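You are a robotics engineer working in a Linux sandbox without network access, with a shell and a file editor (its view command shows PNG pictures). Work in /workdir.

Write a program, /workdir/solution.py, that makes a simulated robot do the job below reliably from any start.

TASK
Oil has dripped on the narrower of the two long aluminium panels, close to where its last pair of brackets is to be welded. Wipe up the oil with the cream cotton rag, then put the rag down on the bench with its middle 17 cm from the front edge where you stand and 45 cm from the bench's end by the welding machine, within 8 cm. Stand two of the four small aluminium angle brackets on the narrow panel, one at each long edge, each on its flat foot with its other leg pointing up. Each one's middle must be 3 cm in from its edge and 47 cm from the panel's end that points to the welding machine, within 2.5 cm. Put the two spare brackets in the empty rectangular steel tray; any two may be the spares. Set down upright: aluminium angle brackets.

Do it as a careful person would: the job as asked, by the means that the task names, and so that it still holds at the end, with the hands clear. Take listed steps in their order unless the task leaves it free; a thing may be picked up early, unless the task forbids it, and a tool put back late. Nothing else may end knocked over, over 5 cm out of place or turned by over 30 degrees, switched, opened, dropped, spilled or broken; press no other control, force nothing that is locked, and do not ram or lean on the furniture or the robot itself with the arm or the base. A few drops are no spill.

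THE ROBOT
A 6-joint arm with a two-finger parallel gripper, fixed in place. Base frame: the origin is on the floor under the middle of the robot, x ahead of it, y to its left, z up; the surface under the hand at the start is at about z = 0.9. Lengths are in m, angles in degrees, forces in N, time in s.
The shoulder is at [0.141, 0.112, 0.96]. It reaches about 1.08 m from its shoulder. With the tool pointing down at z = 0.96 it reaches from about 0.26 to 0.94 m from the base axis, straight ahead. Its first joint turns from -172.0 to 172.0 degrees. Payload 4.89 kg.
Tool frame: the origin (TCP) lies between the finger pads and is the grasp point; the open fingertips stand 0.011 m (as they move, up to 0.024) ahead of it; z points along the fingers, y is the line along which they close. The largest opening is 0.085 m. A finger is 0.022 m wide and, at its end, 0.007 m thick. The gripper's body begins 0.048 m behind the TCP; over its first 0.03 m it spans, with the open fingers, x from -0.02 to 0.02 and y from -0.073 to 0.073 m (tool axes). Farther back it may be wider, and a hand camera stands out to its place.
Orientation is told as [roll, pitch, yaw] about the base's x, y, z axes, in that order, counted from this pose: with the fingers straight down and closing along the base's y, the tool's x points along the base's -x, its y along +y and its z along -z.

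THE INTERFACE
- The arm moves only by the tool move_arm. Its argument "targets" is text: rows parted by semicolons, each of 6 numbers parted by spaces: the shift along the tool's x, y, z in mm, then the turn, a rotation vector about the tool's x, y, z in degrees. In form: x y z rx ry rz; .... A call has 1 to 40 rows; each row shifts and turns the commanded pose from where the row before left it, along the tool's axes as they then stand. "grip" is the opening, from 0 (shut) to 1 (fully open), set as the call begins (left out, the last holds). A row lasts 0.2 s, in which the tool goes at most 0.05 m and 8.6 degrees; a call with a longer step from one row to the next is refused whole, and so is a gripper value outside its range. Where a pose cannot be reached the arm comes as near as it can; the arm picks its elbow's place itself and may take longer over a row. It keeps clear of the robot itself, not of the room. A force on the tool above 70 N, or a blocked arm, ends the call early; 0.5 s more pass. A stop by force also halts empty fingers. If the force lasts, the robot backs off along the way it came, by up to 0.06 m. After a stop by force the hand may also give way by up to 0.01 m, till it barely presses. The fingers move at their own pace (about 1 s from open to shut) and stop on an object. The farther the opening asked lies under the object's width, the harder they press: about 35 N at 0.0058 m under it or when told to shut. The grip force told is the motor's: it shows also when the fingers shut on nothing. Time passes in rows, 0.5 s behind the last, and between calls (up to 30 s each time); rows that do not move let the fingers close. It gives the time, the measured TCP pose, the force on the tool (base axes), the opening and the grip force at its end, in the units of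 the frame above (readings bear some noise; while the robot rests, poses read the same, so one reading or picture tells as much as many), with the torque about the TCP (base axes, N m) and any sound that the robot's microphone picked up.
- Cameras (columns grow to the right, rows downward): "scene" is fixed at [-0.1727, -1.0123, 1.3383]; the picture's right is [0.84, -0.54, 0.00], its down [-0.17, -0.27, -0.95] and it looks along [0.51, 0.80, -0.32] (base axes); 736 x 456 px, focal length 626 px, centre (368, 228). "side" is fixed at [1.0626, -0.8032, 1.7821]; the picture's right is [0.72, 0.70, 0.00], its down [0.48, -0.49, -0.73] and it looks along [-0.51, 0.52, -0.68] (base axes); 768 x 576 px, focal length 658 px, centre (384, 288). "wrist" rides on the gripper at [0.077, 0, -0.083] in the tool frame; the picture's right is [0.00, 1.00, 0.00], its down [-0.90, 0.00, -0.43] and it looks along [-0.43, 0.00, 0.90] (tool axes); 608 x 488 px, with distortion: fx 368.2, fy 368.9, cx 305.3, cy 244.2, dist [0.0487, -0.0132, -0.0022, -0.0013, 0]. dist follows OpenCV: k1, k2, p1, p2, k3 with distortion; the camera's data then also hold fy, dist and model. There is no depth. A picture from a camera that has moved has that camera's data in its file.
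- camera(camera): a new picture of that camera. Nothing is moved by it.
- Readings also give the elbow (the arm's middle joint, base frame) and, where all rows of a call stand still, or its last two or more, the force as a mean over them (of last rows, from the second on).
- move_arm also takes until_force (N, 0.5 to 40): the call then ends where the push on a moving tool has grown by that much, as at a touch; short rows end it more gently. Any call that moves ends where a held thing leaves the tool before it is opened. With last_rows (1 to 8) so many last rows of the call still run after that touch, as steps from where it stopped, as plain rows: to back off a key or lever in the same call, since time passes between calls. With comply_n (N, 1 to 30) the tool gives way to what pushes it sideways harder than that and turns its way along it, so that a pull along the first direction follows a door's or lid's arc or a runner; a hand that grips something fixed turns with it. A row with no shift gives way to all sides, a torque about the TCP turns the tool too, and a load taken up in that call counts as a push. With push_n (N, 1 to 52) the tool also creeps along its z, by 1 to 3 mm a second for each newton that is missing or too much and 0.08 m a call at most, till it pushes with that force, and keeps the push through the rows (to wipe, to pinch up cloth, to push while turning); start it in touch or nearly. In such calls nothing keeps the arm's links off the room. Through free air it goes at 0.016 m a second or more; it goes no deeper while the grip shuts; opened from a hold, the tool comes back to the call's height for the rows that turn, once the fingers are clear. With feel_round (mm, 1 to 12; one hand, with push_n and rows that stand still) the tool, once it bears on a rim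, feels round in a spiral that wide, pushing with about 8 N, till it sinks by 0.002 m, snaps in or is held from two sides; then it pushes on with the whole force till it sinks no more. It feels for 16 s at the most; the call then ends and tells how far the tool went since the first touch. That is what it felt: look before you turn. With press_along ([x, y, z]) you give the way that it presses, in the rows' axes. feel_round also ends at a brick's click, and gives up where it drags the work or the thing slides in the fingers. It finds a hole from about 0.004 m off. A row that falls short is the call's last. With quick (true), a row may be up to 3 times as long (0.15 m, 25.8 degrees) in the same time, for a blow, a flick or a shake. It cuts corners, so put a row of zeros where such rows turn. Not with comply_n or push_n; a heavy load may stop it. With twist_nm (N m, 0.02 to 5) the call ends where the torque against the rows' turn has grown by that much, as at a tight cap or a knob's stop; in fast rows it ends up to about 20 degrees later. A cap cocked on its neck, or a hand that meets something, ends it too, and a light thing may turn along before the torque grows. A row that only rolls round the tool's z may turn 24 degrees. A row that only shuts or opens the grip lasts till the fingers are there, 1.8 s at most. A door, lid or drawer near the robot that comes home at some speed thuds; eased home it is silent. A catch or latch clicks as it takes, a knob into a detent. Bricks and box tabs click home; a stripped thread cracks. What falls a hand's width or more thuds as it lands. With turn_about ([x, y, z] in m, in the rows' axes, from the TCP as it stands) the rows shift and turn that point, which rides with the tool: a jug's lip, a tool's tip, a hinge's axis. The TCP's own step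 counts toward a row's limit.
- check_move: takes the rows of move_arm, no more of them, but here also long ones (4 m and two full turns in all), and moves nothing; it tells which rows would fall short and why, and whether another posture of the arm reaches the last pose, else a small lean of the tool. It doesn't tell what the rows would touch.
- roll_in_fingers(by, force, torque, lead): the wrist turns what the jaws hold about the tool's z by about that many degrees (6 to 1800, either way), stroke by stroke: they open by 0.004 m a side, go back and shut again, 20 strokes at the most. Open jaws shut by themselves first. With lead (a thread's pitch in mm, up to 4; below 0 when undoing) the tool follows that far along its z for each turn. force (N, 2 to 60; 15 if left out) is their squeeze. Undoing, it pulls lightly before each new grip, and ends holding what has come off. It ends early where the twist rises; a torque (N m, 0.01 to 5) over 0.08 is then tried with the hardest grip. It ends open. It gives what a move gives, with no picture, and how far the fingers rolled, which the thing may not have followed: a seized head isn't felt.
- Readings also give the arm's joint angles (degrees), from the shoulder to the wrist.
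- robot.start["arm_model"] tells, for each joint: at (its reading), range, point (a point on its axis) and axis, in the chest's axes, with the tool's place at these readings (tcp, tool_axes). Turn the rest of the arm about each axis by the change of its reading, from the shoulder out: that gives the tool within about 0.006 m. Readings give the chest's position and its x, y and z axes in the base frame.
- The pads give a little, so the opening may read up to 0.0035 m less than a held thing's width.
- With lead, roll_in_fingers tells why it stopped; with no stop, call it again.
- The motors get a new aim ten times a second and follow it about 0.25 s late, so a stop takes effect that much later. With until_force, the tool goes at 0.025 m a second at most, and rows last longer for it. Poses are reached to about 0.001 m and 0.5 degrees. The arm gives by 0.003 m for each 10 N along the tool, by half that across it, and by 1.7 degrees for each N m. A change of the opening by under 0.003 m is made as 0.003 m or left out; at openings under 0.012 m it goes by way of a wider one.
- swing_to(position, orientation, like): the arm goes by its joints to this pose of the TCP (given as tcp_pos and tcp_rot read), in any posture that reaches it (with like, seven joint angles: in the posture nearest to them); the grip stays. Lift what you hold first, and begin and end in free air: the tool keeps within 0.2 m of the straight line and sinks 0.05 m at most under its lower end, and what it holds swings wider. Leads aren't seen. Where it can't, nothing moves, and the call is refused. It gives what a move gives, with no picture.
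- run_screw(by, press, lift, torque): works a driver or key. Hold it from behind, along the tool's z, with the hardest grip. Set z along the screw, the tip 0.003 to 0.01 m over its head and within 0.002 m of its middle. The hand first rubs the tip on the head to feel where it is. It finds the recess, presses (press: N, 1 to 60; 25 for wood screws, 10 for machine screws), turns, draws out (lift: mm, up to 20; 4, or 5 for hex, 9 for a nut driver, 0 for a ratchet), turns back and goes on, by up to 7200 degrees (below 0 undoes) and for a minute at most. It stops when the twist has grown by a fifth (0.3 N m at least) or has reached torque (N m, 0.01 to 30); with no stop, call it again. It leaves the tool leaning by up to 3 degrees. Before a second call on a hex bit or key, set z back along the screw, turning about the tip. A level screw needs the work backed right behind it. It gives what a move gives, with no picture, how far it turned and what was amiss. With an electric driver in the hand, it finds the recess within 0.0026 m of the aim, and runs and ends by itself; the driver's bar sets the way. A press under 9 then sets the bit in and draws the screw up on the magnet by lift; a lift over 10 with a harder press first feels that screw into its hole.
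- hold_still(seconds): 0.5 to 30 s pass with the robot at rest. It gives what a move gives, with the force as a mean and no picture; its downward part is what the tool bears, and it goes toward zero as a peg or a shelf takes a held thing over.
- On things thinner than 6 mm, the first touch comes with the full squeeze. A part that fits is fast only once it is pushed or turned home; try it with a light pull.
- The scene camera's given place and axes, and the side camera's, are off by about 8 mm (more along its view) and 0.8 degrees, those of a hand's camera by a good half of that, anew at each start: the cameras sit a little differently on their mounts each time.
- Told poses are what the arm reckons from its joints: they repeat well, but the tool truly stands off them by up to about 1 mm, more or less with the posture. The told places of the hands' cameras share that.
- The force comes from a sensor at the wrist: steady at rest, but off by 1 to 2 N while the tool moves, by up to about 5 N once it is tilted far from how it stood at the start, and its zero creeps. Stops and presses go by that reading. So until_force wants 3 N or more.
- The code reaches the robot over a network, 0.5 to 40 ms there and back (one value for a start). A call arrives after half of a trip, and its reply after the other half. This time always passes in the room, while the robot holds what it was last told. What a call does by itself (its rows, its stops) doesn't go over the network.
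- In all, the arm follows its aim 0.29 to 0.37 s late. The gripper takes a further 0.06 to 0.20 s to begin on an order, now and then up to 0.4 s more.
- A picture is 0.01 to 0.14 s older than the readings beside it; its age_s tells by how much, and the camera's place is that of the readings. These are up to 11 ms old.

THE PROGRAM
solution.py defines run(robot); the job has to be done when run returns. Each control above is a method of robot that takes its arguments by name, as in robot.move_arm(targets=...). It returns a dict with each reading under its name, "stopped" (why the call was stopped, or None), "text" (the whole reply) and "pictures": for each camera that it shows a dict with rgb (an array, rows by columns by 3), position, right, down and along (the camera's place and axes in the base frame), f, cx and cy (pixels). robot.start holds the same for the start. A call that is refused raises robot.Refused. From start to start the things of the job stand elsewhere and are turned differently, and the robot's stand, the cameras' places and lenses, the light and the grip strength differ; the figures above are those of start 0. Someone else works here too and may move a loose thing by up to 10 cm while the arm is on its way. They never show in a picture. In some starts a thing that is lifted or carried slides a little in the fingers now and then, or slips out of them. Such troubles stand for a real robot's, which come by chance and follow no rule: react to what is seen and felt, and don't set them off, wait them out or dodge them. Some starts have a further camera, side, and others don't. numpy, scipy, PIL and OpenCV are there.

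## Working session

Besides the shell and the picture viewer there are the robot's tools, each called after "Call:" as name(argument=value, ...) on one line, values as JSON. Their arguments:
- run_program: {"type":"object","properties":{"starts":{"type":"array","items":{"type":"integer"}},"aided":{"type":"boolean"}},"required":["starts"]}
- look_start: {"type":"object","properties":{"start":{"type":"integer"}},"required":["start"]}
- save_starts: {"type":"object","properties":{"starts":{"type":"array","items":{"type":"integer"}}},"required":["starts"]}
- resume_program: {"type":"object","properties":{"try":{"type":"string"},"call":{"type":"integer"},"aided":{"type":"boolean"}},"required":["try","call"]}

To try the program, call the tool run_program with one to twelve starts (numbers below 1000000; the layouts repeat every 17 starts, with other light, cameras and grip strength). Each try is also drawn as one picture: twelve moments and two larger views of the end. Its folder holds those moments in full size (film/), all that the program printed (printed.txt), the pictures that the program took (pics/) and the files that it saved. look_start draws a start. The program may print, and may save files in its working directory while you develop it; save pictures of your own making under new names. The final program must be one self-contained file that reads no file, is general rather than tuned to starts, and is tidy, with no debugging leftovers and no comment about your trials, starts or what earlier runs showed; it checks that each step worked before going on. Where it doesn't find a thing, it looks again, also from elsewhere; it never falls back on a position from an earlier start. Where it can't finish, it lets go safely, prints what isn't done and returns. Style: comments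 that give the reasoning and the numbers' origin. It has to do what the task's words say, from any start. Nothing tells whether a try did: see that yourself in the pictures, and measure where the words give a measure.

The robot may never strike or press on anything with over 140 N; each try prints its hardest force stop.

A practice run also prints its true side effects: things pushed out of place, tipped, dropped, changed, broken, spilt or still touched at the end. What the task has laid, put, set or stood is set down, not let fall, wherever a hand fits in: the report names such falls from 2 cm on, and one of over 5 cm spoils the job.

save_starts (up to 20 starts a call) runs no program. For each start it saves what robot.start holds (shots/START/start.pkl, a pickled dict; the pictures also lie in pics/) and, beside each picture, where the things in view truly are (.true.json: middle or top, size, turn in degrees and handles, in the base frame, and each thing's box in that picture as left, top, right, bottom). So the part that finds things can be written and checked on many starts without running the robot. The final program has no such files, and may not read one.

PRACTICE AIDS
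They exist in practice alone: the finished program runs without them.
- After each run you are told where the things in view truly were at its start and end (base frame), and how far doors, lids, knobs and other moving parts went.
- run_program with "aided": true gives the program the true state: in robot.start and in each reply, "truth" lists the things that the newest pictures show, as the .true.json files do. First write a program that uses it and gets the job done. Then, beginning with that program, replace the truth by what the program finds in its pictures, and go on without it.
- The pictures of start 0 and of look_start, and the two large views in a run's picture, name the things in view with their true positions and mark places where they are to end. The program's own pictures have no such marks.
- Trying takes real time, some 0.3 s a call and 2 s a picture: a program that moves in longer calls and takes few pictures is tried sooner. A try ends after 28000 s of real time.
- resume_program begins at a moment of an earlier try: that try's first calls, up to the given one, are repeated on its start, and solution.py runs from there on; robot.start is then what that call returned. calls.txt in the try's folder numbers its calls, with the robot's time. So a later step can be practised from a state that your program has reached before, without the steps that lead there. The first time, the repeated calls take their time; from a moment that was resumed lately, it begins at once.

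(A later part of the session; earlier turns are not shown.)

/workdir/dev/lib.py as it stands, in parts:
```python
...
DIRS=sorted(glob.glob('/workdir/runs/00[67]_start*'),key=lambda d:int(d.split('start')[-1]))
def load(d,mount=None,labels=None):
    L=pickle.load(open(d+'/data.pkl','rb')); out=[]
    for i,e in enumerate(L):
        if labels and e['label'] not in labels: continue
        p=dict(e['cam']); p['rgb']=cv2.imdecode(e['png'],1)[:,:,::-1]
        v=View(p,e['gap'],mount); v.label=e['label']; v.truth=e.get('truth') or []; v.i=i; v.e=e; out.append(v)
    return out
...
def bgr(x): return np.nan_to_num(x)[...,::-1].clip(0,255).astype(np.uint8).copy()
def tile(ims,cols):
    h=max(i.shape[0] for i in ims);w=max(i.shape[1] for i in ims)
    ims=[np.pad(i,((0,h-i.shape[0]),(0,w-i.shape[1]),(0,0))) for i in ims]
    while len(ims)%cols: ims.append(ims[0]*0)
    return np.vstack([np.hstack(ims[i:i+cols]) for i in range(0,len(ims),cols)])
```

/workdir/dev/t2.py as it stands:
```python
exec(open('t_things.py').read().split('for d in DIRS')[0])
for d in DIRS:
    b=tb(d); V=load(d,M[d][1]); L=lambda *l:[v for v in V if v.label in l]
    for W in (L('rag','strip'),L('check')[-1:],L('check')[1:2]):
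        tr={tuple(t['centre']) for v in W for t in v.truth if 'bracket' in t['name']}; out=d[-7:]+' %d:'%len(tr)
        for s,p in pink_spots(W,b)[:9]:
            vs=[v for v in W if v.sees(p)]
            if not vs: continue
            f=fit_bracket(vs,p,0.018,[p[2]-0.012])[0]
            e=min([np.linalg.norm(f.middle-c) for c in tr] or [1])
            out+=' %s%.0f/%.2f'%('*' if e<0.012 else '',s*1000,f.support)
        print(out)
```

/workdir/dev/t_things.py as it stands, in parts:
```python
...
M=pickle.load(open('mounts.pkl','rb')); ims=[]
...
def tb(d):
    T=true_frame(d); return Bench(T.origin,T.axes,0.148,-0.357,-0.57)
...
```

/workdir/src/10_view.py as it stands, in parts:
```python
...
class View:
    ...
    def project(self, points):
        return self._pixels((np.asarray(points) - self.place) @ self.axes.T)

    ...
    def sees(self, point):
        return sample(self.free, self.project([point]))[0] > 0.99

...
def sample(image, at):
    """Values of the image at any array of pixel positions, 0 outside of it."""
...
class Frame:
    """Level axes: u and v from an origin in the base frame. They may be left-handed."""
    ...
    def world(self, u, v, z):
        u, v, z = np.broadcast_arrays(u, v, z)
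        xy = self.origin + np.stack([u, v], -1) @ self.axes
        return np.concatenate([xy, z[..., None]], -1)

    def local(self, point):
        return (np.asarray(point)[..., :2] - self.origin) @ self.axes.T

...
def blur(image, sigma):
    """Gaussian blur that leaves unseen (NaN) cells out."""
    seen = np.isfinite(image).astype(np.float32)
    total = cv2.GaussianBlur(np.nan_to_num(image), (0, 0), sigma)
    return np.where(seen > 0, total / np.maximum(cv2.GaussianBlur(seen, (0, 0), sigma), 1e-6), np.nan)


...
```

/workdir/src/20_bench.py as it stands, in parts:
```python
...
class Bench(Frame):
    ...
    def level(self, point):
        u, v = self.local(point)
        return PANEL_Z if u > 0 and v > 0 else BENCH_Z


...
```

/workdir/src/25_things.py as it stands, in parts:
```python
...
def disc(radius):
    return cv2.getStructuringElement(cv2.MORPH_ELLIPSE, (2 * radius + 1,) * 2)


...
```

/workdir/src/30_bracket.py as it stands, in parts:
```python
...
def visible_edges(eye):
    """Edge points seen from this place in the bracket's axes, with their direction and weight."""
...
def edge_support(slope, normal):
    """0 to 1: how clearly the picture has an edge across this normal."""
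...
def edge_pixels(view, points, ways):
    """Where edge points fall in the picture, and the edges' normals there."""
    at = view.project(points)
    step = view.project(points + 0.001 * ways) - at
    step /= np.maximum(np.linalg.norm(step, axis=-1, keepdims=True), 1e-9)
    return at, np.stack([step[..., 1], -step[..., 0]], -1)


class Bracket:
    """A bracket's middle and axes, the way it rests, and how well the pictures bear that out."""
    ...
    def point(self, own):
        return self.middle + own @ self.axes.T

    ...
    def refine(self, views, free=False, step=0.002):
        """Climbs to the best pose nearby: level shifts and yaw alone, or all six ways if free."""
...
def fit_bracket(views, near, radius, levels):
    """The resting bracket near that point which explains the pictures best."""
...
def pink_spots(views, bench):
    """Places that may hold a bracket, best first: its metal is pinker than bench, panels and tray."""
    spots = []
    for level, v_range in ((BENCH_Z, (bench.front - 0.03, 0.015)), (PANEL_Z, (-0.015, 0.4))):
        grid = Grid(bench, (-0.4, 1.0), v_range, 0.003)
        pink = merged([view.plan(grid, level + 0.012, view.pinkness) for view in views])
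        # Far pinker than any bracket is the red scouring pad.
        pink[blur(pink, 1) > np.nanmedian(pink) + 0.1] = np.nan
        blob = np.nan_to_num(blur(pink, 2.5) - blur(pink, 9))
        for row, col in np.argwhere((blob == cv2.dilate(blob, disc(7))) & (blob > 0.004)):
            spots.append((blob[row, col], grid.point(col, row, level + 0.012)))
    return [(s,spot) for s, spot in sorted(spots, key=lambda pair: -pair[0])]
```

```bash
cd /workdir && python - <<'E'
s=open('src/30_bracket.py').read()
s=s.replace('''        pink[blur(pink, 1) > np.nanmedian(pink) + 0.1] = np.nan
        blob = np.nan_to_num(blur(pink, 2.5) - blur(pink, 9))
''','''        pink[cv2.dilate(np.uint8(blur(pink, 2) > np.nanmedian(pink) + 0.1), disc(4)) > 0] = np.nan
        pink = blur(pink, 1.5)
        # What stands out on all sides, unlike the step at a panel's edge.
        ground = cv2.morphologyEx(np.nan_to_num(pink, nan=1.0), cv2.MORPH_OPEN, disc(9))
        blob = cv2.GaussianBlur(np.nan_to_num(pink - ground), (0, 0), 3)
''')
open('src/30_bracket.py','w').write(s)
E
cd dev; sed -i "s/^        tr={tuple/        if not W: continue\n&/; s/out+=' %s%.0f\/%.2f'%('\*' if e<0.012 else '',s\*1000,f.support)/out+=' %s%.0f\/%.2f%s'%('*' if e<0.012 else '',s*1000,f.support,'' if e<0.012 or f.support<0.5 else b.local(f.middle).round(2))/" t2.py; python t2.py 2>&1 | grep -v Warn
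```

```text
_start1 4: *38/0.80 *35/0.77 *35/0.80 *31/0.79 23/0.43 19/0.42 13/0.48 11/0.42 10/0.49
_start1 4: *35/0.83 *16/0.68 7/0.40 5/0.36
_start1 4: *17/0.70 15/0.61[0.47 0.03] 15/0.30 14/0.43 13/0.35 13/0.39 6/0.36 5/0.16
_start2 4: *35/0.82 *28/0.67 *28/0.75 *27/0.75 25/0.40 20/0.51[ 0.82 -0.01] 18/0.45 18/0.48 17/0.50
_start2 4: *25/0.83 20/0.48 5/0.33 5/0.46
_start3 4: *38/0.78 *32/0.77 *27/0.78 *27/0.78 19/0.49 18/0.54[ 0.91 -0.02] 18/0.44 9/0.47 9/0.40
_start3 4: *33/0.79 7/0.41 5/0.39 5/0.46 4/0.26
_start3 4: *19/0.69 14/0.44 14/0.63[0.47 0.03] 13/0.32 13/0.29 13/0.41 13/0.46 4/0.33
_start4 4: *34/0.74 *32/0.75 *29/0.77 21/0.60[ 0.9  -0.01] *20/0.68 16/0.42 12/0.39 12/0.40 11/0.47
_start4 4: *32/0.79 *21/0.72 7/0.35 5/0.37 5/0.43 5/0.47 4/0.41 4/0.46
_start4 4: *21/0.71 16/0.62[0.47 0.03] 16/0.38 15/0.37 15/0.39 15/0.36 6/0.36 6/0.34
_start5 4: *54/0.82 *49/0.76 *44/0.76 *29/0.77 23/0.40 19/0.46 12/0.42 11/0.48 11/0.47
_start5 4: *35/0.83 *16/0.76 6/0.46 5/0.49 5/0.50[ 0.73 -0.05] 4/0.45
_start5 4: *18/0.72 17/0.44 15/0.64[0.47 0.03] 15/0.33 14/0.41 14/0.46 7/0.36 5/0.01 5/0.29
_start6 4: *38/0.77 *33/0.77 *29/0.75 *28/0.78 19/0.51[0.95 0.01] 18/0.50[0.95 0.01] 18/0.43 13/0.44 10/0.43
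_start6 4: *17/0.52 *17/0.56 16/0.52[0.9  0.01] 13/0.41 13/0.38 10/0.41 6/0.46 5/0.49 4/0.34
_start6 4: *15/0.67 13/0.56[0.47 0.04] 12/0.45 12/0.43 12/0.43 12/0.41 12/0.43 11/0.42 10/0.41
_start7 4: *29/0.75 *27/0.78 *27/0.79 *25/0.78 20/0.45 18/0.43 14/0.39 13/0.49 11/0.42
_start7 4: *29/0.75 9/0.46 7/0.41 4/0.44 4/0.41
_start7 4: *18/0.69 12/0.36 12/0.63[0.47 0.03] 10/0.38 10/0.33 9/0.31 9/0.38 5/0.37 4/0.40
_start8 4: *52/0.82 *43/0.82 *32/0.83 *31/0.78 25/0.48 20/0.43 18/0.46 9/0.45 9/0.47
_start8 4: *28/0.79 10/0.57[ 0.72 -0.32] 8/0.44 7/0.51[ 0.74 -0.06] 4/0.41 4/0.39
_start8 4: *16/0.72 13/0.60[0.47 0.04] 12/0.40 12/0.45 10/0.43 10/0.41 9/0.34 8/0.40 4/0.40
_start9 4: *41/0.78 *32/0.74 *29/0.74 22/0.44 19/0.41 *13/0.75 11/0.35 9/0.34 9/0.45
_start9 4: *25/0.76 *25/0.77 5/0.46 5/0.38 4/0.42
_start9 4: *21/0.67 15/0.36 15/0.32 15/0.63[0.47 0.03] 14/0.32 14/0.35 14/0.32 14/0.30 10/0.38
start10 4: *48/0.75 *44/0.76 *33/0.75 *33/0.75 25/0.44 17/0.40 14/0.37 13/0.46 12/0.38
start10 4: *33/0.82 *25/0.68 *18/0.71 8/0.49 6/0.41 6/0.54[ 0.76 -0.33] 6/0.49 6/0.42
start10 4: *24/0.79 10/0.52[ 0.72 -0.32] 6/0.24 5/0.41 5/0.42 5/0.27 5/0.38 5/0.45 5/0.47
start11 4: *56/0.78 *49/0.82 *33/0.77 *29/0.79 22/0.49 18/0.41 12/0.48 11/0.40 11/0.43
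start11 4: *33/0.81 *30/0.67 6/0.01 5/0.37 4/0.52[ 0.69 -0.15]
start11 4: *19/0.69 17/0.39 16/0.41 15/0.30 14/0.33 14/0.47 14/0.44 13/0.35 6/0.36
start12 4: *43/0.83 *39/0.76 *33/0.73 *30/0.76 20/0.48 14/0.39 11/0.45 11/0.42 9/0.38
start12 4: *33/0.74 *21/0.66 7/0.45 5/0.49 4/0.51[ 0.66 -0.2 ]
start12 4: *16/0.68 15/0.37 14/0.35 13/0.39 13/0.29 13/0.40 11/0.39 6/0.38 4/0.46
start13 4: *38/0.63 *32/0.64 *32/0.67 *27/0.68 22/0.50[ 0.83 -0.01] 21/0.43 19/0.45 19/0.41 18/0.44
start13 4: *28/0.76 17/0.45 16/0.41 7/0.44 6/0.48 6/0.47 5/0.35 4/0.44
start13 4: *18/0.64 16/0.35 15/0.29 15/0.43 15/0.66[0.47 0.03] 14/0.33 14/0.31 13/0.44 13/0.50
start14 4: *35/0.82 *30/0.72 *29/0.74 *28/0.79 22/0.49 19/0.44 10/0.55[ 0.84 -0.08] 10/0.46 9/0.40
start14 4: *28/0.76 *17/0.65 7/0.48 6/0.48 4/0.40
start14 4: *20/0.65 9/0.68[ 0.89 -0.11] 8/0.46 8/0.41 6/0.46 4/0.40
start15 4: *52/0.82 *48/0.78 *34/0.79 *29/0.78 20/0.44 19/0.50 18/0.45 11/0.40 11/0.37
start15 4: *15/0.62 6/0.27 6/0.00
start15 4: 17/0.63[0.47 0.03] 16/0.45 *15/0.67 15/0.41 14/0.48 9/0.36 4/0.03
```

```bash
cd /workdir/dev; cat >> lib.py <<'E'
def overlay(v,fits,size=130,scale=3,at=None):
    c=v.project(fits[0].middle if at is None else at).astype(int); x0,y0=np.clip(c-size//2,0,[608-size,488-size])
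    base=cv2.resize(bgr(v.rgb)[y0:y0+size,x0:x0+size],None,fx=scale,fy=scale,interpolation=cv2.INTER_CUBIC); out=[base]
    for f in fits:
        im=base.copy(); P,W,w=visible_edges((v.place-f.middle)@f.axes)[:3]; at_,n=edge_pixels(v,f.point(P),W@f.axes.T); s=edge_support(sample(v.slope,at_),n)
        for p,k in zip((at_-[x0,y0]+.5)*scale-.5,s): cv2.circle(im,tuple(p.round().astype(int)),2,(0,int(255*k),int(255*(1-k))),-1)
        cv2.putText(im,'%s %.3f %.2f'%(f.rest,f.score,f.support),(3,14),0,0.5,(255,0,0),1); out.append(im)
    return out
def truth_axes(t):
    return (Rotation.from_euler('z',t['yaw'],degrees=True)*RESTS[{0:'upright',82:'on its leg',130:'heel up'}[t['tilt']]]).as_matrix()
E
cat > t3.py <<'E'
exec(open('t_things.py').read().split('for d in DIRS')[0])
ims=[]
for d in [DIRS[0],DIRS[3],DIRS[5],DIRS[6]]:
    b=tb(d); v=load(d,M[d][1],['check'])[1]; p=b.world(0.47,0.03,0.938)
    t=min([t for t in v.truth if 'bracket' in t['name']],key=lambda t:np.linalg.norm(t['centre']-p)); print(t['centre'],t['tilt'],b.local(t['centre']))
    T=Bracket(t['centre'],truth_axes(t),'true').refine([v],step=0.0007)
    F=fit_bracket([v],p,0.018,[0.925]); print(F[0].middle,T.middle)
    im=overlay(v,[T,F[0]]); w=pickle.loads(pickle.dumps(v)); w.rgb=np.dstack([128+(v.pinkness-np.median(v.pinkness[100:250,200:400]))*4000]*3)
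    ims+=im+overlay(w,[T])[:1]
cv2.imwrite('../pics/a.jpg',tile(ims,4))
E
sed -i 's/w=pickle.loads(pickle.dumps(v))/import copy; w=copy.copy(v)/' t3.py; python t3.py
```

```text
[0.735, -0.252, 0.938] 0 [0.47115963 0.03095227]
[ 0.73489912 -0.25228653  0.9385    ] [ 0.73492073 -0.25222918  0.938     ]
[0.699, -0.218, 0.938] 0 [0.47045253 0.03165938]
[ 0.69786398 -0.21830567  0.9385    ] [ 0.69788463 -0.21818227  0.938     ]
[0.804, -0.253, 0.938] 0 [0.46974542 0.03095227]
[ 0.8049005  -0.25348574  0.9385    ] [ 0.80506501 -0.25348083  0.938     ]
[0.734, -0.324, 0.938] 0 [0.46974542 0.03095227]
[ 0.73307197 -0.32328988  0.9385    ] [ 0.73313431 -0.32330921  0.938     ]
```

View /workdir/pics/a.jpg

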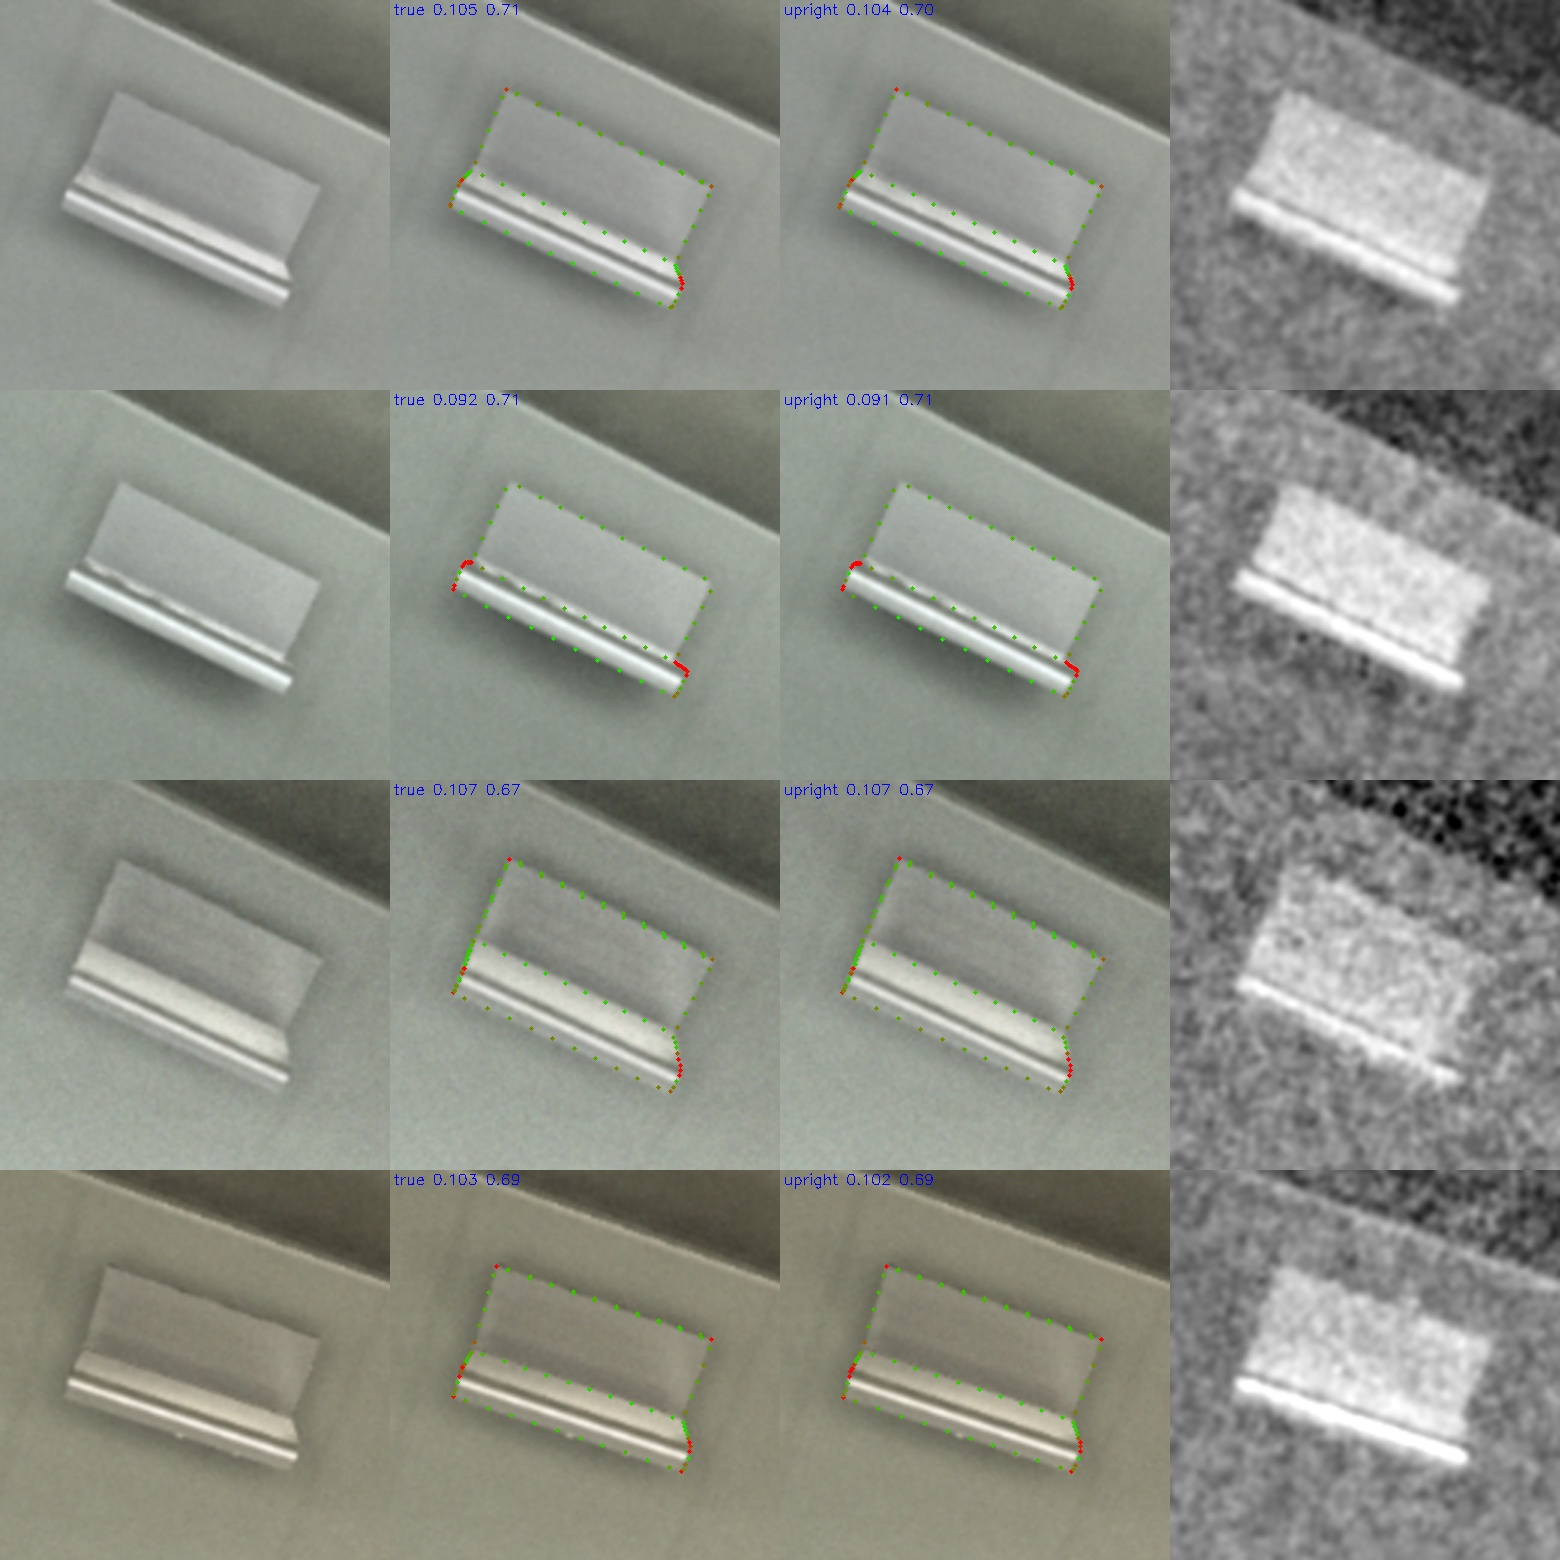

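```bash
cd /workdir/dev; cat > t2.py <<'E'
exec(open('t_things.py').read().split('for d in DIRS')[0])
def stats(f,vs):
    A=np.zeros((3,2)); C=[]
    for v in vs:
        P,W,w=visible_edges((v.place-f.middle)@f.axes); at,n=edge_pixels(v,f.point(P),W@f.axes.T); s=edge_support(sample(v.slope,at),n); fr=sample(v.free,at)
        g=np.where(abs(W[:,0])>0.5,0,np.where(P[:,0]>0,1,2))
        for k in range(3): A[k]+=[(s*w)[g==k].sum(),(fr*w)[g==k].sum()]
        m=np.zeros(v.free.shape,np.uint8); cv2.fillConvexPoly(m,cv2.convexHull(v.project(f.point(CORNERS)).astype(np.int32)),1)
        ring=(cv2.dilate(m,disc(8))>cv2.dilate(m,disc(2)))&(v.free>0); ins=(m>0)&(v.free>0)
        if ins.any() and ring.any(): C.append(np.median(v.pinkness[ins])-np.median(v.pinkness[ring]))
    r=A[:,0]/np.maximum(A[:,1],0.01)
    return r[0],min(r[1:]),np.mean(C or [0])
R=[]
for d in DIRS:
    b=tb(d); V=load(d,M[d][1]); L=lambda *l:[v for v in V if v.label in l]
    for W in (L('rag','strip'),L('check')[-1:],L('check')[1:2],L('slip')[:1]):
        if not W: continue
        tr={tuple(t['centre']) for v in W for t in v.truth if 'bracket' in t['name']}
        for s,p in pink_spots(W,b)[:9]:
            vs=[v for v in W if v.sees(p)]
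            if not vs: continue
            f=fit_bracket(vs,p,0.018,[p[2]-0.012])[0]
            if abs(b.level(f.middle)-f.bottom)>0.01: continue
            e=min([np.linalg.norm(f.middle-c) for c in tr] or [1])
            R.append((e<0.012,s,f.support,*stats(f,vs),*b.local(f.middle),int(d.split('start')[-1])))
R=np.array(R); np.set_printoptions(suppress=True,linewidth=150)
T,F=R[R[:,0]>0],R[R[:,0]==0]
print(len(T),len(F)); print(np.percentile(T,[0,2,10,50],axis=0).round(3)); print(np.percentile(F,[50,90,98,100],axis=0).round(3))
k=lambda X:np.sqrt(X[:,3]*X[:,4])
print(T[np.argsort(k(T))[:8]].round(3)); print(F[np.argsort(-k(F))[:12]].round(3))
E
python t2.py 2>&1 | grep -v Warn
```

```text
108 196
[[ 1.     0.013  0.524  0.498  0.     0.002  0.291 -0.345  1.   ]
 [ 1.     0.015  0.621  0.631  0.312  0.017  0.309 -0.334  1.   ]
 [ 1.     0.017  0.667  0.701  0.445  0.021  0.372 -0.299  2.   ]
 [ 1.     0.029  0.76   0.804  0.644  0.034  0.493 -0.208  8.   ]]
[[ 0.     0.009  0.408  0.542  0.02  -0.003  0.632 -0.015  9.   ]
 [ 0.     0.018  0.495  0.676  0.2    0.004  0.866 -0.    14.   ]
 [ 0.     0.021  0.565  0.717  0.303  0.01   0.941  0.149 15.   ]
 [ 0.     0.025  0.676  0.802  0.528  0.02   0.985  0.162 15.   ]]
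[[ 1.     0.015  0.62   0.628  0.     0.017  0.585 -0.299 15.   ]
 [ 1.     0.017  0.524  0.498  0.241  0.024  0.789 -0.117  6.   ]
 [ 1.     0.017  0.555  0.555  0.352  0.024  0.73  -0.13   6.   ]
 [ 1.     0.018  0.643  0.723  0.307  0.021  0.466  0.027 13.   ]
 [ 1.     0.03   0.635  0.703  0.349  0.031  0.509 -0.328 13.   ]
 [ 1.     0.032  0.669  0.785  0.346  0.035  0.395 -0.187 13.   ]
 [ 1.     0.017  0.652  0.696  0.412  0.027  0.788 -0.191 14.   ]
 [ 1.     0.021  0.659  0.7    0.412  0.03   0.773 -0.169 12.   ]]
[[ 0.     0.007  0.615  0.66   0.528 -0.007  0.659 -0.183 10.   ]
 [ 0.     0.019  0.526  0.574  0.39  -0.     0.352 -0.381 13.   ]
 [ 0.     0.018  0.539  0.699  0.267 -0.015  0.906 -0.016  3.   ]
 [ 0.     0.007  0.565  0.647  0.272 -0.006  0.683 -0.178 10.   ]
 [ 0.     0.005  0.501  0.591  0.292 -0.002  0.728 -0.054  5.   ]
 [ 0.     0.005  0.493  0.592  0.287 -0.002  0.728 -0.054  5.   ]
 [ 0.     0.011  0.453  0.525  0.303  0.008  0.903 -0.247 12.   ]
 [ 0.     0.009  0.454  0.524  0.283  0.008  0.903 -0.26   8.   ]
 [ 0.     0.014  0.442  0.611  0.237 -0.013  0.314 -0.008 11.   ]
 [ 0.     0.022  0.502  0.68   0.211 -0.005  0.827 -0.011 13.   ]
 [ 0.     0.013  0.464  0.67   0.197 -0.012  0.334 -0.007  3.   ]
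 [ 0.     0.019  0.495  0.704  0.187 -0.009  0.948 -0.015  3.   ]]
```

```bash
cd /workdir; sed -n 10,20p runs/007_start2/printed.txt | cut -c1-520; python - <<'E'
import pickle,numpy as np,glob
for s in range(0,17,4):
    st=pickle.load(open(f'shots/{s}/start.pkl','rb')); print(st['chest position'], str(st['arm_model'])[:400])
for d in sorted(glob.glob('runs/007*'))[:6]:
    L=pickle.load(open(d+'/data.pkl','rb'))
    print([(round(np.degrees(np.arctan2(e['p'][1],e['p'][0]-.06))),round(np.hypot(e['p'][1],e['p'][0]-.06),2),round(e['p'][2],2)) for e in L[3:7]])
E
```

```text
span 0.7557649459509604
MOVE {} 7 real 1.7 | time: 9.3 ; tcp_pos: [0.1019, -0.4824, 1.3489] ; tcp_rot: [0.1, 7.8, -84.9] ; contact_force: [1.1, -0.1, 0.8] ; ft_torque: [0.03, 0.17, 0.03] ; finger_gap: 0.0851 ; grip_force: 0.0
PIC wrist real 2.0
pitch -5
MOVE {} 6 real 1.0 | time: 10.2 ; tcp_pos: [0.0967, -0.4864, 1.3482] ; tcp_rot: [-0.5, 7.2, -85.4] ; contact_force: [0.7, -0.2, 0.3] ; ft_torque: [0.03, 0.12, 0.04] ; finger_gap: 0.0851 ; grip_force: 0.0 ; out of reach, approached as far as the arm can: row 1 (row 1: the arm would meet the robot's body; short by 0.031 m and 3.0 degrees)
PIC wrist real 1.7
pitch -5
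MOVE {} 7 real 1.1 | time: 11.1 ; tcp_pos: [0.0884, -0.4967, 1.3449] ; tcp_rot: [-0.4, 6.7, -84.9] ; contact_force: [0.8, 0.2, 0.2] ; ft_torque: [-0.02, 0.13, 0.02] ; finger_gap: 0.0851 ; grip_force: 0.0 ; out of reach, approached as far as the arm can: row 1 (row 1: the arm would meet the robot's body; short by 0.026 m and 2.0 degrees)
PIC wrist real 1.1
pitch 15
MOVE {} 7 real 2.3 | time: 13.3 ; tcp_pos: [0.344, -0.457, 1.1997] ; tcp_rot: [0.2, 15.0, -44.9] ; contact_force: [0.0, -0.2, 0.6] ; ft_torque: [-0.01, -0.02, 0.03] ; finger_gap: 0.0851 ; grip_force: 0.0
[-0.0, -0.0, 0.96] {'at': [-35.71, 6.38, 0.0, 85.11, 91.45, 89.91, -35.59], 'range': [[-170.0, 170.0], [-95.0, 112.0], [0.0, 0.0], [2.0, 164.0], [-66.0, 273.0], [-170.0, 170.0], [-175.0, 175.0]], 'point': [[0.06, 0.0, 0.0], [0.1405, 0.1121, 0.0], [0.1405, 0.1121, 0.0], [0.1025, -0.0219, 0.4224], [0.4207, -0.2506, 0.4121], [0.4948, -0.1475, 0.4121], [0.576, -0.2057, 0.3121]], 'axis': [[0.0, 0.0, 1.0], [0.5836, 0.812,
[-0.0, 0.0, 0.9599] {'at': [-84.89, 0.74, 0.0, 91.53, 92.29, 89.99, -84.88], 'range': [[-170.0, 170.0], [-95.0, 112.0], [0.0, 0.0], [2.0, 164.0], [-66.0, 273.0], [-170.0, 170.0], [-175.0, 175.0]], 'point': [[0.06, 0.0, 0.0], [0.1975, 0.0123, 0.0], [0.1975, 0.0123, 0.0], [0.0675, -0.0049, 0.425], [0.1024, -0.395, 0.4094], [0.2289, -0.3837, 0.4094], [0.2378, -0.4833, 0.3095]], 'axis': [[0.0, 0.0, 1.0], [0.996, 0.0891, 
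[0.0, -0.0, 0.9599] {'at': [-69.37, -15.98, 0.0, 99.59, 83.62, 89.97, -69.34], 'range': [[-170.0, 170.0], [-95.0, 112.0], [0.0, 0.0], [2.0, 164.0], [-66.0, 273.0], [-170.0, 170.0], [-175.0, 175.0]], 'point': [[0.06, 0.0, 0.0], [0.1892, 0.0486, 0.0], [0.1892, 0.0486, 0.0], [0.0253, 0.112, 0.4086], [0.1626, -0.2526, 0.4522], [0.2814, -0.2079, 0.4522], [0.3167, -0.3014, 0.3522]], 'axis': [[0.0, 0.0, 1.0], [0.9359, 0.352
[0.0002, 0.0, 0.9599] {'at': [17.09, -1.8, 0.0, 87.48, 85.88, 90.08, 17.05], 'range': [[-170.0, 170.0], [-95.0, 112.0], [0.0, 0.0], [2.0, 164.0], [-66.0, 273.0], [-170.0, 170.0], [-175.0, 175.0]], 'point': [[0.06, 0.0, 0.0], [0.0195, 0.1319, 0.0], [0.0195, 0.1319, 0.0], [0.0452, 0.0028, 0.4248], [0.4188, 0.1176, 0.4543], [0.3815, 0.239, 0.4543], [0.4774, 0.2684, 0.3547]], 'axis': [[0.0, 0.0, 1.0], [-0.2938, 0.9559, 0.0
[-0.0, 0.0001, 0.9601] {'at': [-21.94, -13.52, 0.0, 94.15, 80.7, 90.05, -22.0], 'range': [[-170.0, 170.0], [-95.0, 112.0], [0.0, 0.0], [2.0, 164.0], [-66.0, 273.0], [-170.0, 170.0], [-175.0, 175.0]], 'point': [[0.06, 0.0, 0.0], [0.1116, 0.128, 0.0], [0.1116, 0.128, 0.0], [-0.0295, 0.0436, 0.4132], [0.3292, -0.1009, 0.477], [0.3767, 0.0169, 0.477], [0.4695, -0.0206, 0.3771]], 'axis': [[0.0, 0.0, 1.0], [0.3736, 0.9276, 0.
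[(-85, np.float64(0.48), np.float64(1.35)), (-87, np.float64(0.5), np.float64(1.35)), (-87, np.float64(0.5), np.float64(1.35)), (-57, np.float64(0.59), np.float64(1.2))]
[(-85, np.float64(0.48), np.float64(1.35)), (-86, np.float64(0.49), np.float64(1.35)), (-86, np.float64(0.49), np.float64(1.35)), (-63, np.float64(0.55), np.float64(1.2))]
[(-82, np.float64(0.48), np.float64(1.35)), (-82, np.float64(0.48), np.float64(1.35)), (-82, np.float64(0.48), np.float64(1.35)), (-54, np.float64(0.48), np.float64(1.2))]
[(-85, np.float64(0.49), np.float64(1.35)), (-85, np.float64(0.49), np.float64(1.35)), (-85, np.float64(0.49), np.float64(1.35)), (-54, np.float64(0.48), np.float64(1.2))]
[(-85, np.float64(0.48), np.float64(1.35)), (-87, np.float64(0.5), np.float64(1.35)), (-95, np.float64(0.61), np.float64(1.31)), (-57, np.float64(0.58), np.float64(1.2))]
[(-85, np.float64(0.48), np.float64(1.35)), (-85, np.float64(0.48), np.float64(1.35)), (-86, np.float64(0.49), np.float64(1.34)), (-58, np.float64(0.54), np.float64(1.2))]
```

```bash
cd /workdir && cat > src/40_arm.py <<'E'


# ---------------------------------------------------------------- the arm

TOOL_DOWN = np.diag([-1.0, 1.0, -1.0])
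UP = np.array([0.0, 0.0, 1.0])


def turn(axis, degrees):
    return Rotation.from_rotvec(np.radians(degrees) * axis / np.linalg.norm(axis)).as_matrix()


def pointing(yaw, pitch=0.0):
    """Tool axes: fingers down, then swung about their closing line toward the camera's side."""
    return Rotation.from_euler("ZY", [yaw, pitch], degrees=True).as_matrix() @ TOOL_DOWN


def direction(vector):
    return np.degrees(np.arctan2(vector[1], vector[0]))


def bearing(point):
    return direction(point[:2] - BASE_AXIS)


def handy_yaw(yaw, point, period=180):
    """Of the yaws that differ by the period, the one nearest to the middle of the wrist's range."""
    # The arm's plane passes beside the tool, which puts that middle 20 degrees off the bearing.
    middle = bearing(point) - 20
    return middle + (yaw - middle + period / 2) % period - period / 2


def route(start, end, step):
    """Poses from one to the other, round the base and never through the end of the wrist's range."""
    ends = []
    for place, axes in (start, end):
        attitude = axes @ TOOL_DOWN
        yaw = direction([attitude[0, 0] + attitude[1, 1], attitude[1, 0] - attitude[0, 1]])
        tilt = Rotation.from_matrix(turn(UP, -yaw) @ attitude).as_rotvec(degrees=True)
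        ends.append([bearing(place), np.linalg.norm(place[:2] - BASE_AXIS), place[2], handy_yaw(yaw, place, 360), *tilt])
    change = abs(np.subtract(*ends))
    length = np.linalg.norm([np.radians(change[0]) * max(ends[0][1], ends[1][1]), *change[1:3]])
    count = int(max(length / step, (change[3] + np.linalg.norm(change[4:])) / 8)) + 1
    return [(np.r_[BASE_AXIS, z] + turn(UP, angle) @ [radius, 0, 0],
             turn(UP, yaw) @ Rotation.from_rotvec(tilt, degrees=True).as_matrix() @ TOOL_DOWN)
            for angle, radius, z, yaw, *tilt in np.linspace(*ends, count + 1)[1:]]


def rows_text(poses):
    """The steps from pose to pose, as the robot takes them."""
    rows = [np.r_[1000 * (place - last_place) @ last_axes, Rotation.from_matrix(last_axes.T @ axes).as_rotvec(degrees=True)]
            for (last_place, last_axes), (place, axes) in zip(poses, poses[1:])]
    return "; ".join(" ".join(f"{value:.3f}" for value in row) for row in rows)


class Arm:
    """Moves the tool through poses (place, axes) given in the base frame."""

    def __init__(self, robot):
        self.robot = robot
        self.note(robot.start)

    def note(self, reply):
        self.place, self.gap = np.array(reply["tcp_pos"], float), reply["finger_gap"]
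        self.axes = Rotation.from_euler("xyz", reply["tcp_rot"], degrees=True).as_matrix() @ TOOL_DOWN
        return reply["stopped"]

    def poses(self, way, step):
        poses = [(self.place, self.axes)]
        for pose in way:
            poses += route(poses[-1], pose, step)
        return poses

    def move(self, *way, step=0.048, **options):
        """Goes through the poses; tells why it stopped early, or None."""
        poses = self.poses(way, step)
        for i in range(0, len(poses) - 1, 40):
            stopped = self.note(self.robot.move_arm(targets=rows_text(poses[i:i + 41]), **options))
            if stopped:
                return stopped
        return None

    def stay(self, rows=1, **options):
        return self.note(self.robot.move_arm(targets="; ".join(["0 0 0 0 0 0"] * rows), **options))

    def at_height(self, z):
        return np.r_[self.place[:2], z], self.axes
E
cat > dev/probe.py <<'E'
def run(robot):
    a=Arm(robot)
    P=[t for t in robot.start['truth'] if 'narrow' in t['name']][0]
    A=np.array([[1,1],[1,-1]])/2**.5; F=Frame(np.array(P['centre'][:2])-1.5*A[0]-0.0755*A[1],A)
    first=True; out=''
    for z in (0.93,1.12):
        for u in np.arange(-0.04,-0.4,-0.02):
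            p=F.world(u,-0.19,z); r=robot.check_move(targets=rows_text(a.poses([(p,pointing(-45))],0.048)))
            if first: print({k:v for k,v in r.items()}); first=False
            if 'short' in r['text'] and 'row' in r['text'] and ('body' in r['text'] or 'by' in r['text']): break
        out+=' z %.2f fails at u %.2f bearing %.0f'%(z,u,bearing(p))
    print(r); print(out)
E
cat src/*.py dev/probe.py > solution.py
```

```text
(no output)
```

Call:
run_program(starts=[12], aided=true)

```text
start 12: the program ran to its end; ended at 1 s after 36 calls; force stops 0; side effects: none; picture: runs/008_start12/film.png
truly, at the start (base frame, m): cotton rag middle [0.306, -0.306, 0.901], its own corners [[0.221, -0.171, 0.901], [0.171, -0.384, 0.901], [0.384, -0.436, 0.901], [0.435, -0.224, 0.901]], 100% lying open; front strip on the welding bench top [0.339, -0.226, 0.9], turned -135.0 degrees; aluminium bracket middle [0.706, 0.014, 0.913], turned -135.0 degrees; narrow aluminium panel middle [1.494, 0.514, 0.913], turned -135.0 degrees; aluminium bracket middle [0.534, -0.086, 0.913], turned -155.0 degrees; aluminium bracket middle [0.518, 0.004, 0.913], turned -75.0 degrees; steel tray top [0.805, 0.172, 0.903], turned 169.0 degrees; aluminium bracket middle [0.431, -0.058, 0.913], turned 177.0 degrees; steel tray middle [0.805, 0.172, 0.915], turned 169.0 degrees
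truly, at the end (base frame, m): cotton rag middle [0.306, -0.306, 0.901], its own corners [[0.221, -0.171, 0.901], [0.171, -0.384, 0.901], [0.384, -0.436, 0.901], [0.435, -0.224, 0.901]], 100% lying open; front strip on the welding bench top [0.339, -0.226, 0.9], turned -135.0 degrees; aluminium bracket middle [0.706, 0.014, 0.913], turned -135.0 degrees; narrow aluminium panel middle [1.494, 0.514, 0.913], turned -135.0 degrees; aluminium bracket middle [0.534, -0.086, 0.913], turned -155.0 degrees; aluminium bracket middle [0.518, 0.004, 0.913], turned -75.0 degrees; steel tray top [0.805, 0.172, 0.903], turned 169.0 degrees; aluminium bracket middle [0.431, -0.058, 0.913], turned 177.0 degrees; steel tray middle [0.805, 0.172, 0.915], turned 169.0 degrees
0.518, 0.004, 0.913], 'size': [0.05, 0.025, 0.027], 'yaw': -75.0, 'tilt': 0, 'foot_top_z': [0.9, 0.927]}, {'name': 'steel tray', 'top': [0.805, 0.172, 0.903], 'size': [0.22, 0.12], 'yaw': 169.0}, {'name': 'aluminium bracket', 'centre': [0.431, -0.058, 0.913], 'size': [0.05, 0.025, 0.027], 'yaw': 177.0, 'tilt': 0, 'foot_top_z': [0.9, 0.927]}, {'name': 'steel tray', 'centre': [0.805, 0.172, 0.915], 'size': [0.24, 0.135, 0.03], 'yaw': 169.0, 'tilt': 0, 'foot_top_z': [0.9, 0.93]}], 'pictures': {}}
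{'stopped': None, 'text': "would fall short: row 31 (row 31: the arm would meet the robot's body; short by 0.009 m and 0.0 degrees; no clear posture reaches the last pose from here; it does with the tool turned by [-11.0, 11.0, 0.0] degrees about the base axes)", 'would fall short': "row 31 (row 31: the arm would meet the robot's body; short by 0.009 m and 0.0 degrees; no clear posture reaches the last pose from here; it does with the tool turned by [-11.0, 11.0, 0.0] degrees about the base axes)", 'truth': [{'name': 'cotton rag', 'centre': [0.306, -0.306, 0.901], 'corners': [[0.384, -0.436, 0.901], [0.435, -0.224, 0.901], [0.221, -0.171, 0.901], [0.171, -0.384, 0.901]], 'top_z': 0.903, 'own_corners': [[0.221, -0.171, 0.901], [0.171, -0.384, 0.901], [0.384, -0.436, 0.901], [0.435, -0.224, 0.901]], 'lies_open': 1.0}, {'name': 'front strip on the welding bench', 'top': [0.339, -0.226, 0.9], 'size': [1.4, 0.25], 'yaw': -135.0}, {'name': 'aluminium bracket', 'centre': [0.706, 0.014, 0.913], 'size': [0.05, 0.025, 0.027], 'yaw': -135.0, 'tilt': 0, 'foot_top_z': [0.9, 0.927]}, {'name': 'narrow aluminium panel', 'centre': [1.494, 0.514, 0.913], 'size': [3.0, 0.151, 0.025], 'yaw': -135.0, 'tilt': 0, 'foot_top_z': [0.9, 0.925]}, {'name': 'aluminium bracket', 'centre': [0.534, -0.086, 0.913], 'size': [0.05, 0.025, 0.027], 'yaw': -155.0, 'tilt': 0, 'foot_top_z': [0.9, 0.927]}, {'name': 'aluminium bracket', 'centre': [0.518, 0.004, 0.913], 'size': [0.05, 0.025, 0.027], 'yaw': -75.0, 'tilt': 0, 'foot_top_z': [0.9, 0.927]}, {'name': 'steel tray', 'top': [0.805, 0.172, 0.903], 'size': [0.22, 0.12], 'yaw': 169.0}, {'name': 'aluminium bracket', 'centre': [0.431, -0.058, 0.913], 'size': [0.05, 0.025, 0.027], 'yaw': 177.0, 'tilt': 0, 'foot_top_z': [0.9, 0.927]}, {'name': 'steel tray', 'centre':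 [0.805, 0.172, 0.915], 'size': [0.24, 0.135, 0.03], 'yaw': 169.0, 'tilt': 0, 'foot_top_z': [0.9, 0.93]}], 'pictures': {}}
 z 0.93 fails at u -0.38 bearing -98 z 1.12 fails at u -0.38 bearing -98
```

```bash
cd /workdir; head -c 300 runs/008_start12/printed.txt; echo; grep -h "stopped\|left the tool" runs/007_start15/printed.txt | head -3 | cut -c1-400; cat runs/007_start15/calls.txt | head -5 | cut -c1-200
```

```text
{'stopped': None, 'text': 'every row is in reach', 'every row is in reach': '', 'truth': [{'name': 'cotton rag', 'centre': [0.306, -0.306, 0.901], 'corners': [[0.384, -0.436, 0.901], [0.435, -0.224, 0.901], [0.221, -0.171, 0.901], [0.171, -0.384, 0.901]], 'top_z': 0.903, 'own_corners': [[0.221, -0.1
MOVE {'until_force': 3} 1 real 4.1 | time: 33.9 ; tcp_pos: [0.8054, -0.3241, 0.9593] ; tcp_rot: [-0.2, 0.1, 45.0] ; contact_force: [0.1, 0.0, 0.3] ; ft_torque: [0.01, 0.03, 0.02] ; finger_gap: 0.0055 ; grip_force: 36.7 ; stopped in row 1: the force on the tool changed by as much as was asked; the commanded pose now lies on the row's line, as far along as the tool got
MOVE {'until_force': 3} 1 real 4.1 | time: 50.4 ; tcp_pos: [0.7409, -0.2599, 0.9592] ; tcp_rot: [0.1, -0.2, 44.8] ; contact_force: [0.0, 0.0, 0.9] ; ft_torque: [0.01, 0.04, 0.01] ; finger_gap: 0.0055 ; grip_force: 36.3 ; stopped in row 1: the force on the tool changed by as much as was asked; the commanded pose now lies on the row's line, as far along as the tool got
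MOVE {'until_force': 3} 2 real 5.2 | time: 69.4 ; tcp_pos: [0.7927, 0.1408, 0.9371] ; tcp_rot: [0.2, 0.1, 96.1] ; contact_force: [0.4, 0.1, 0.6] ; ft_torque: [0.06, 0.07, 0.01] ; finger_gap: 0.0055 ; grip_force: 36.8 ; stopped in row 2: the force on the tool changed by as much as was asked; the commanded pose now lies on the row's line, as far along as the tool got
1 1.8 s move_arm
2 1.8 s camera
3 4.0 s move_arm
4 4.0 s camera
5 6.1 s move_arm
```

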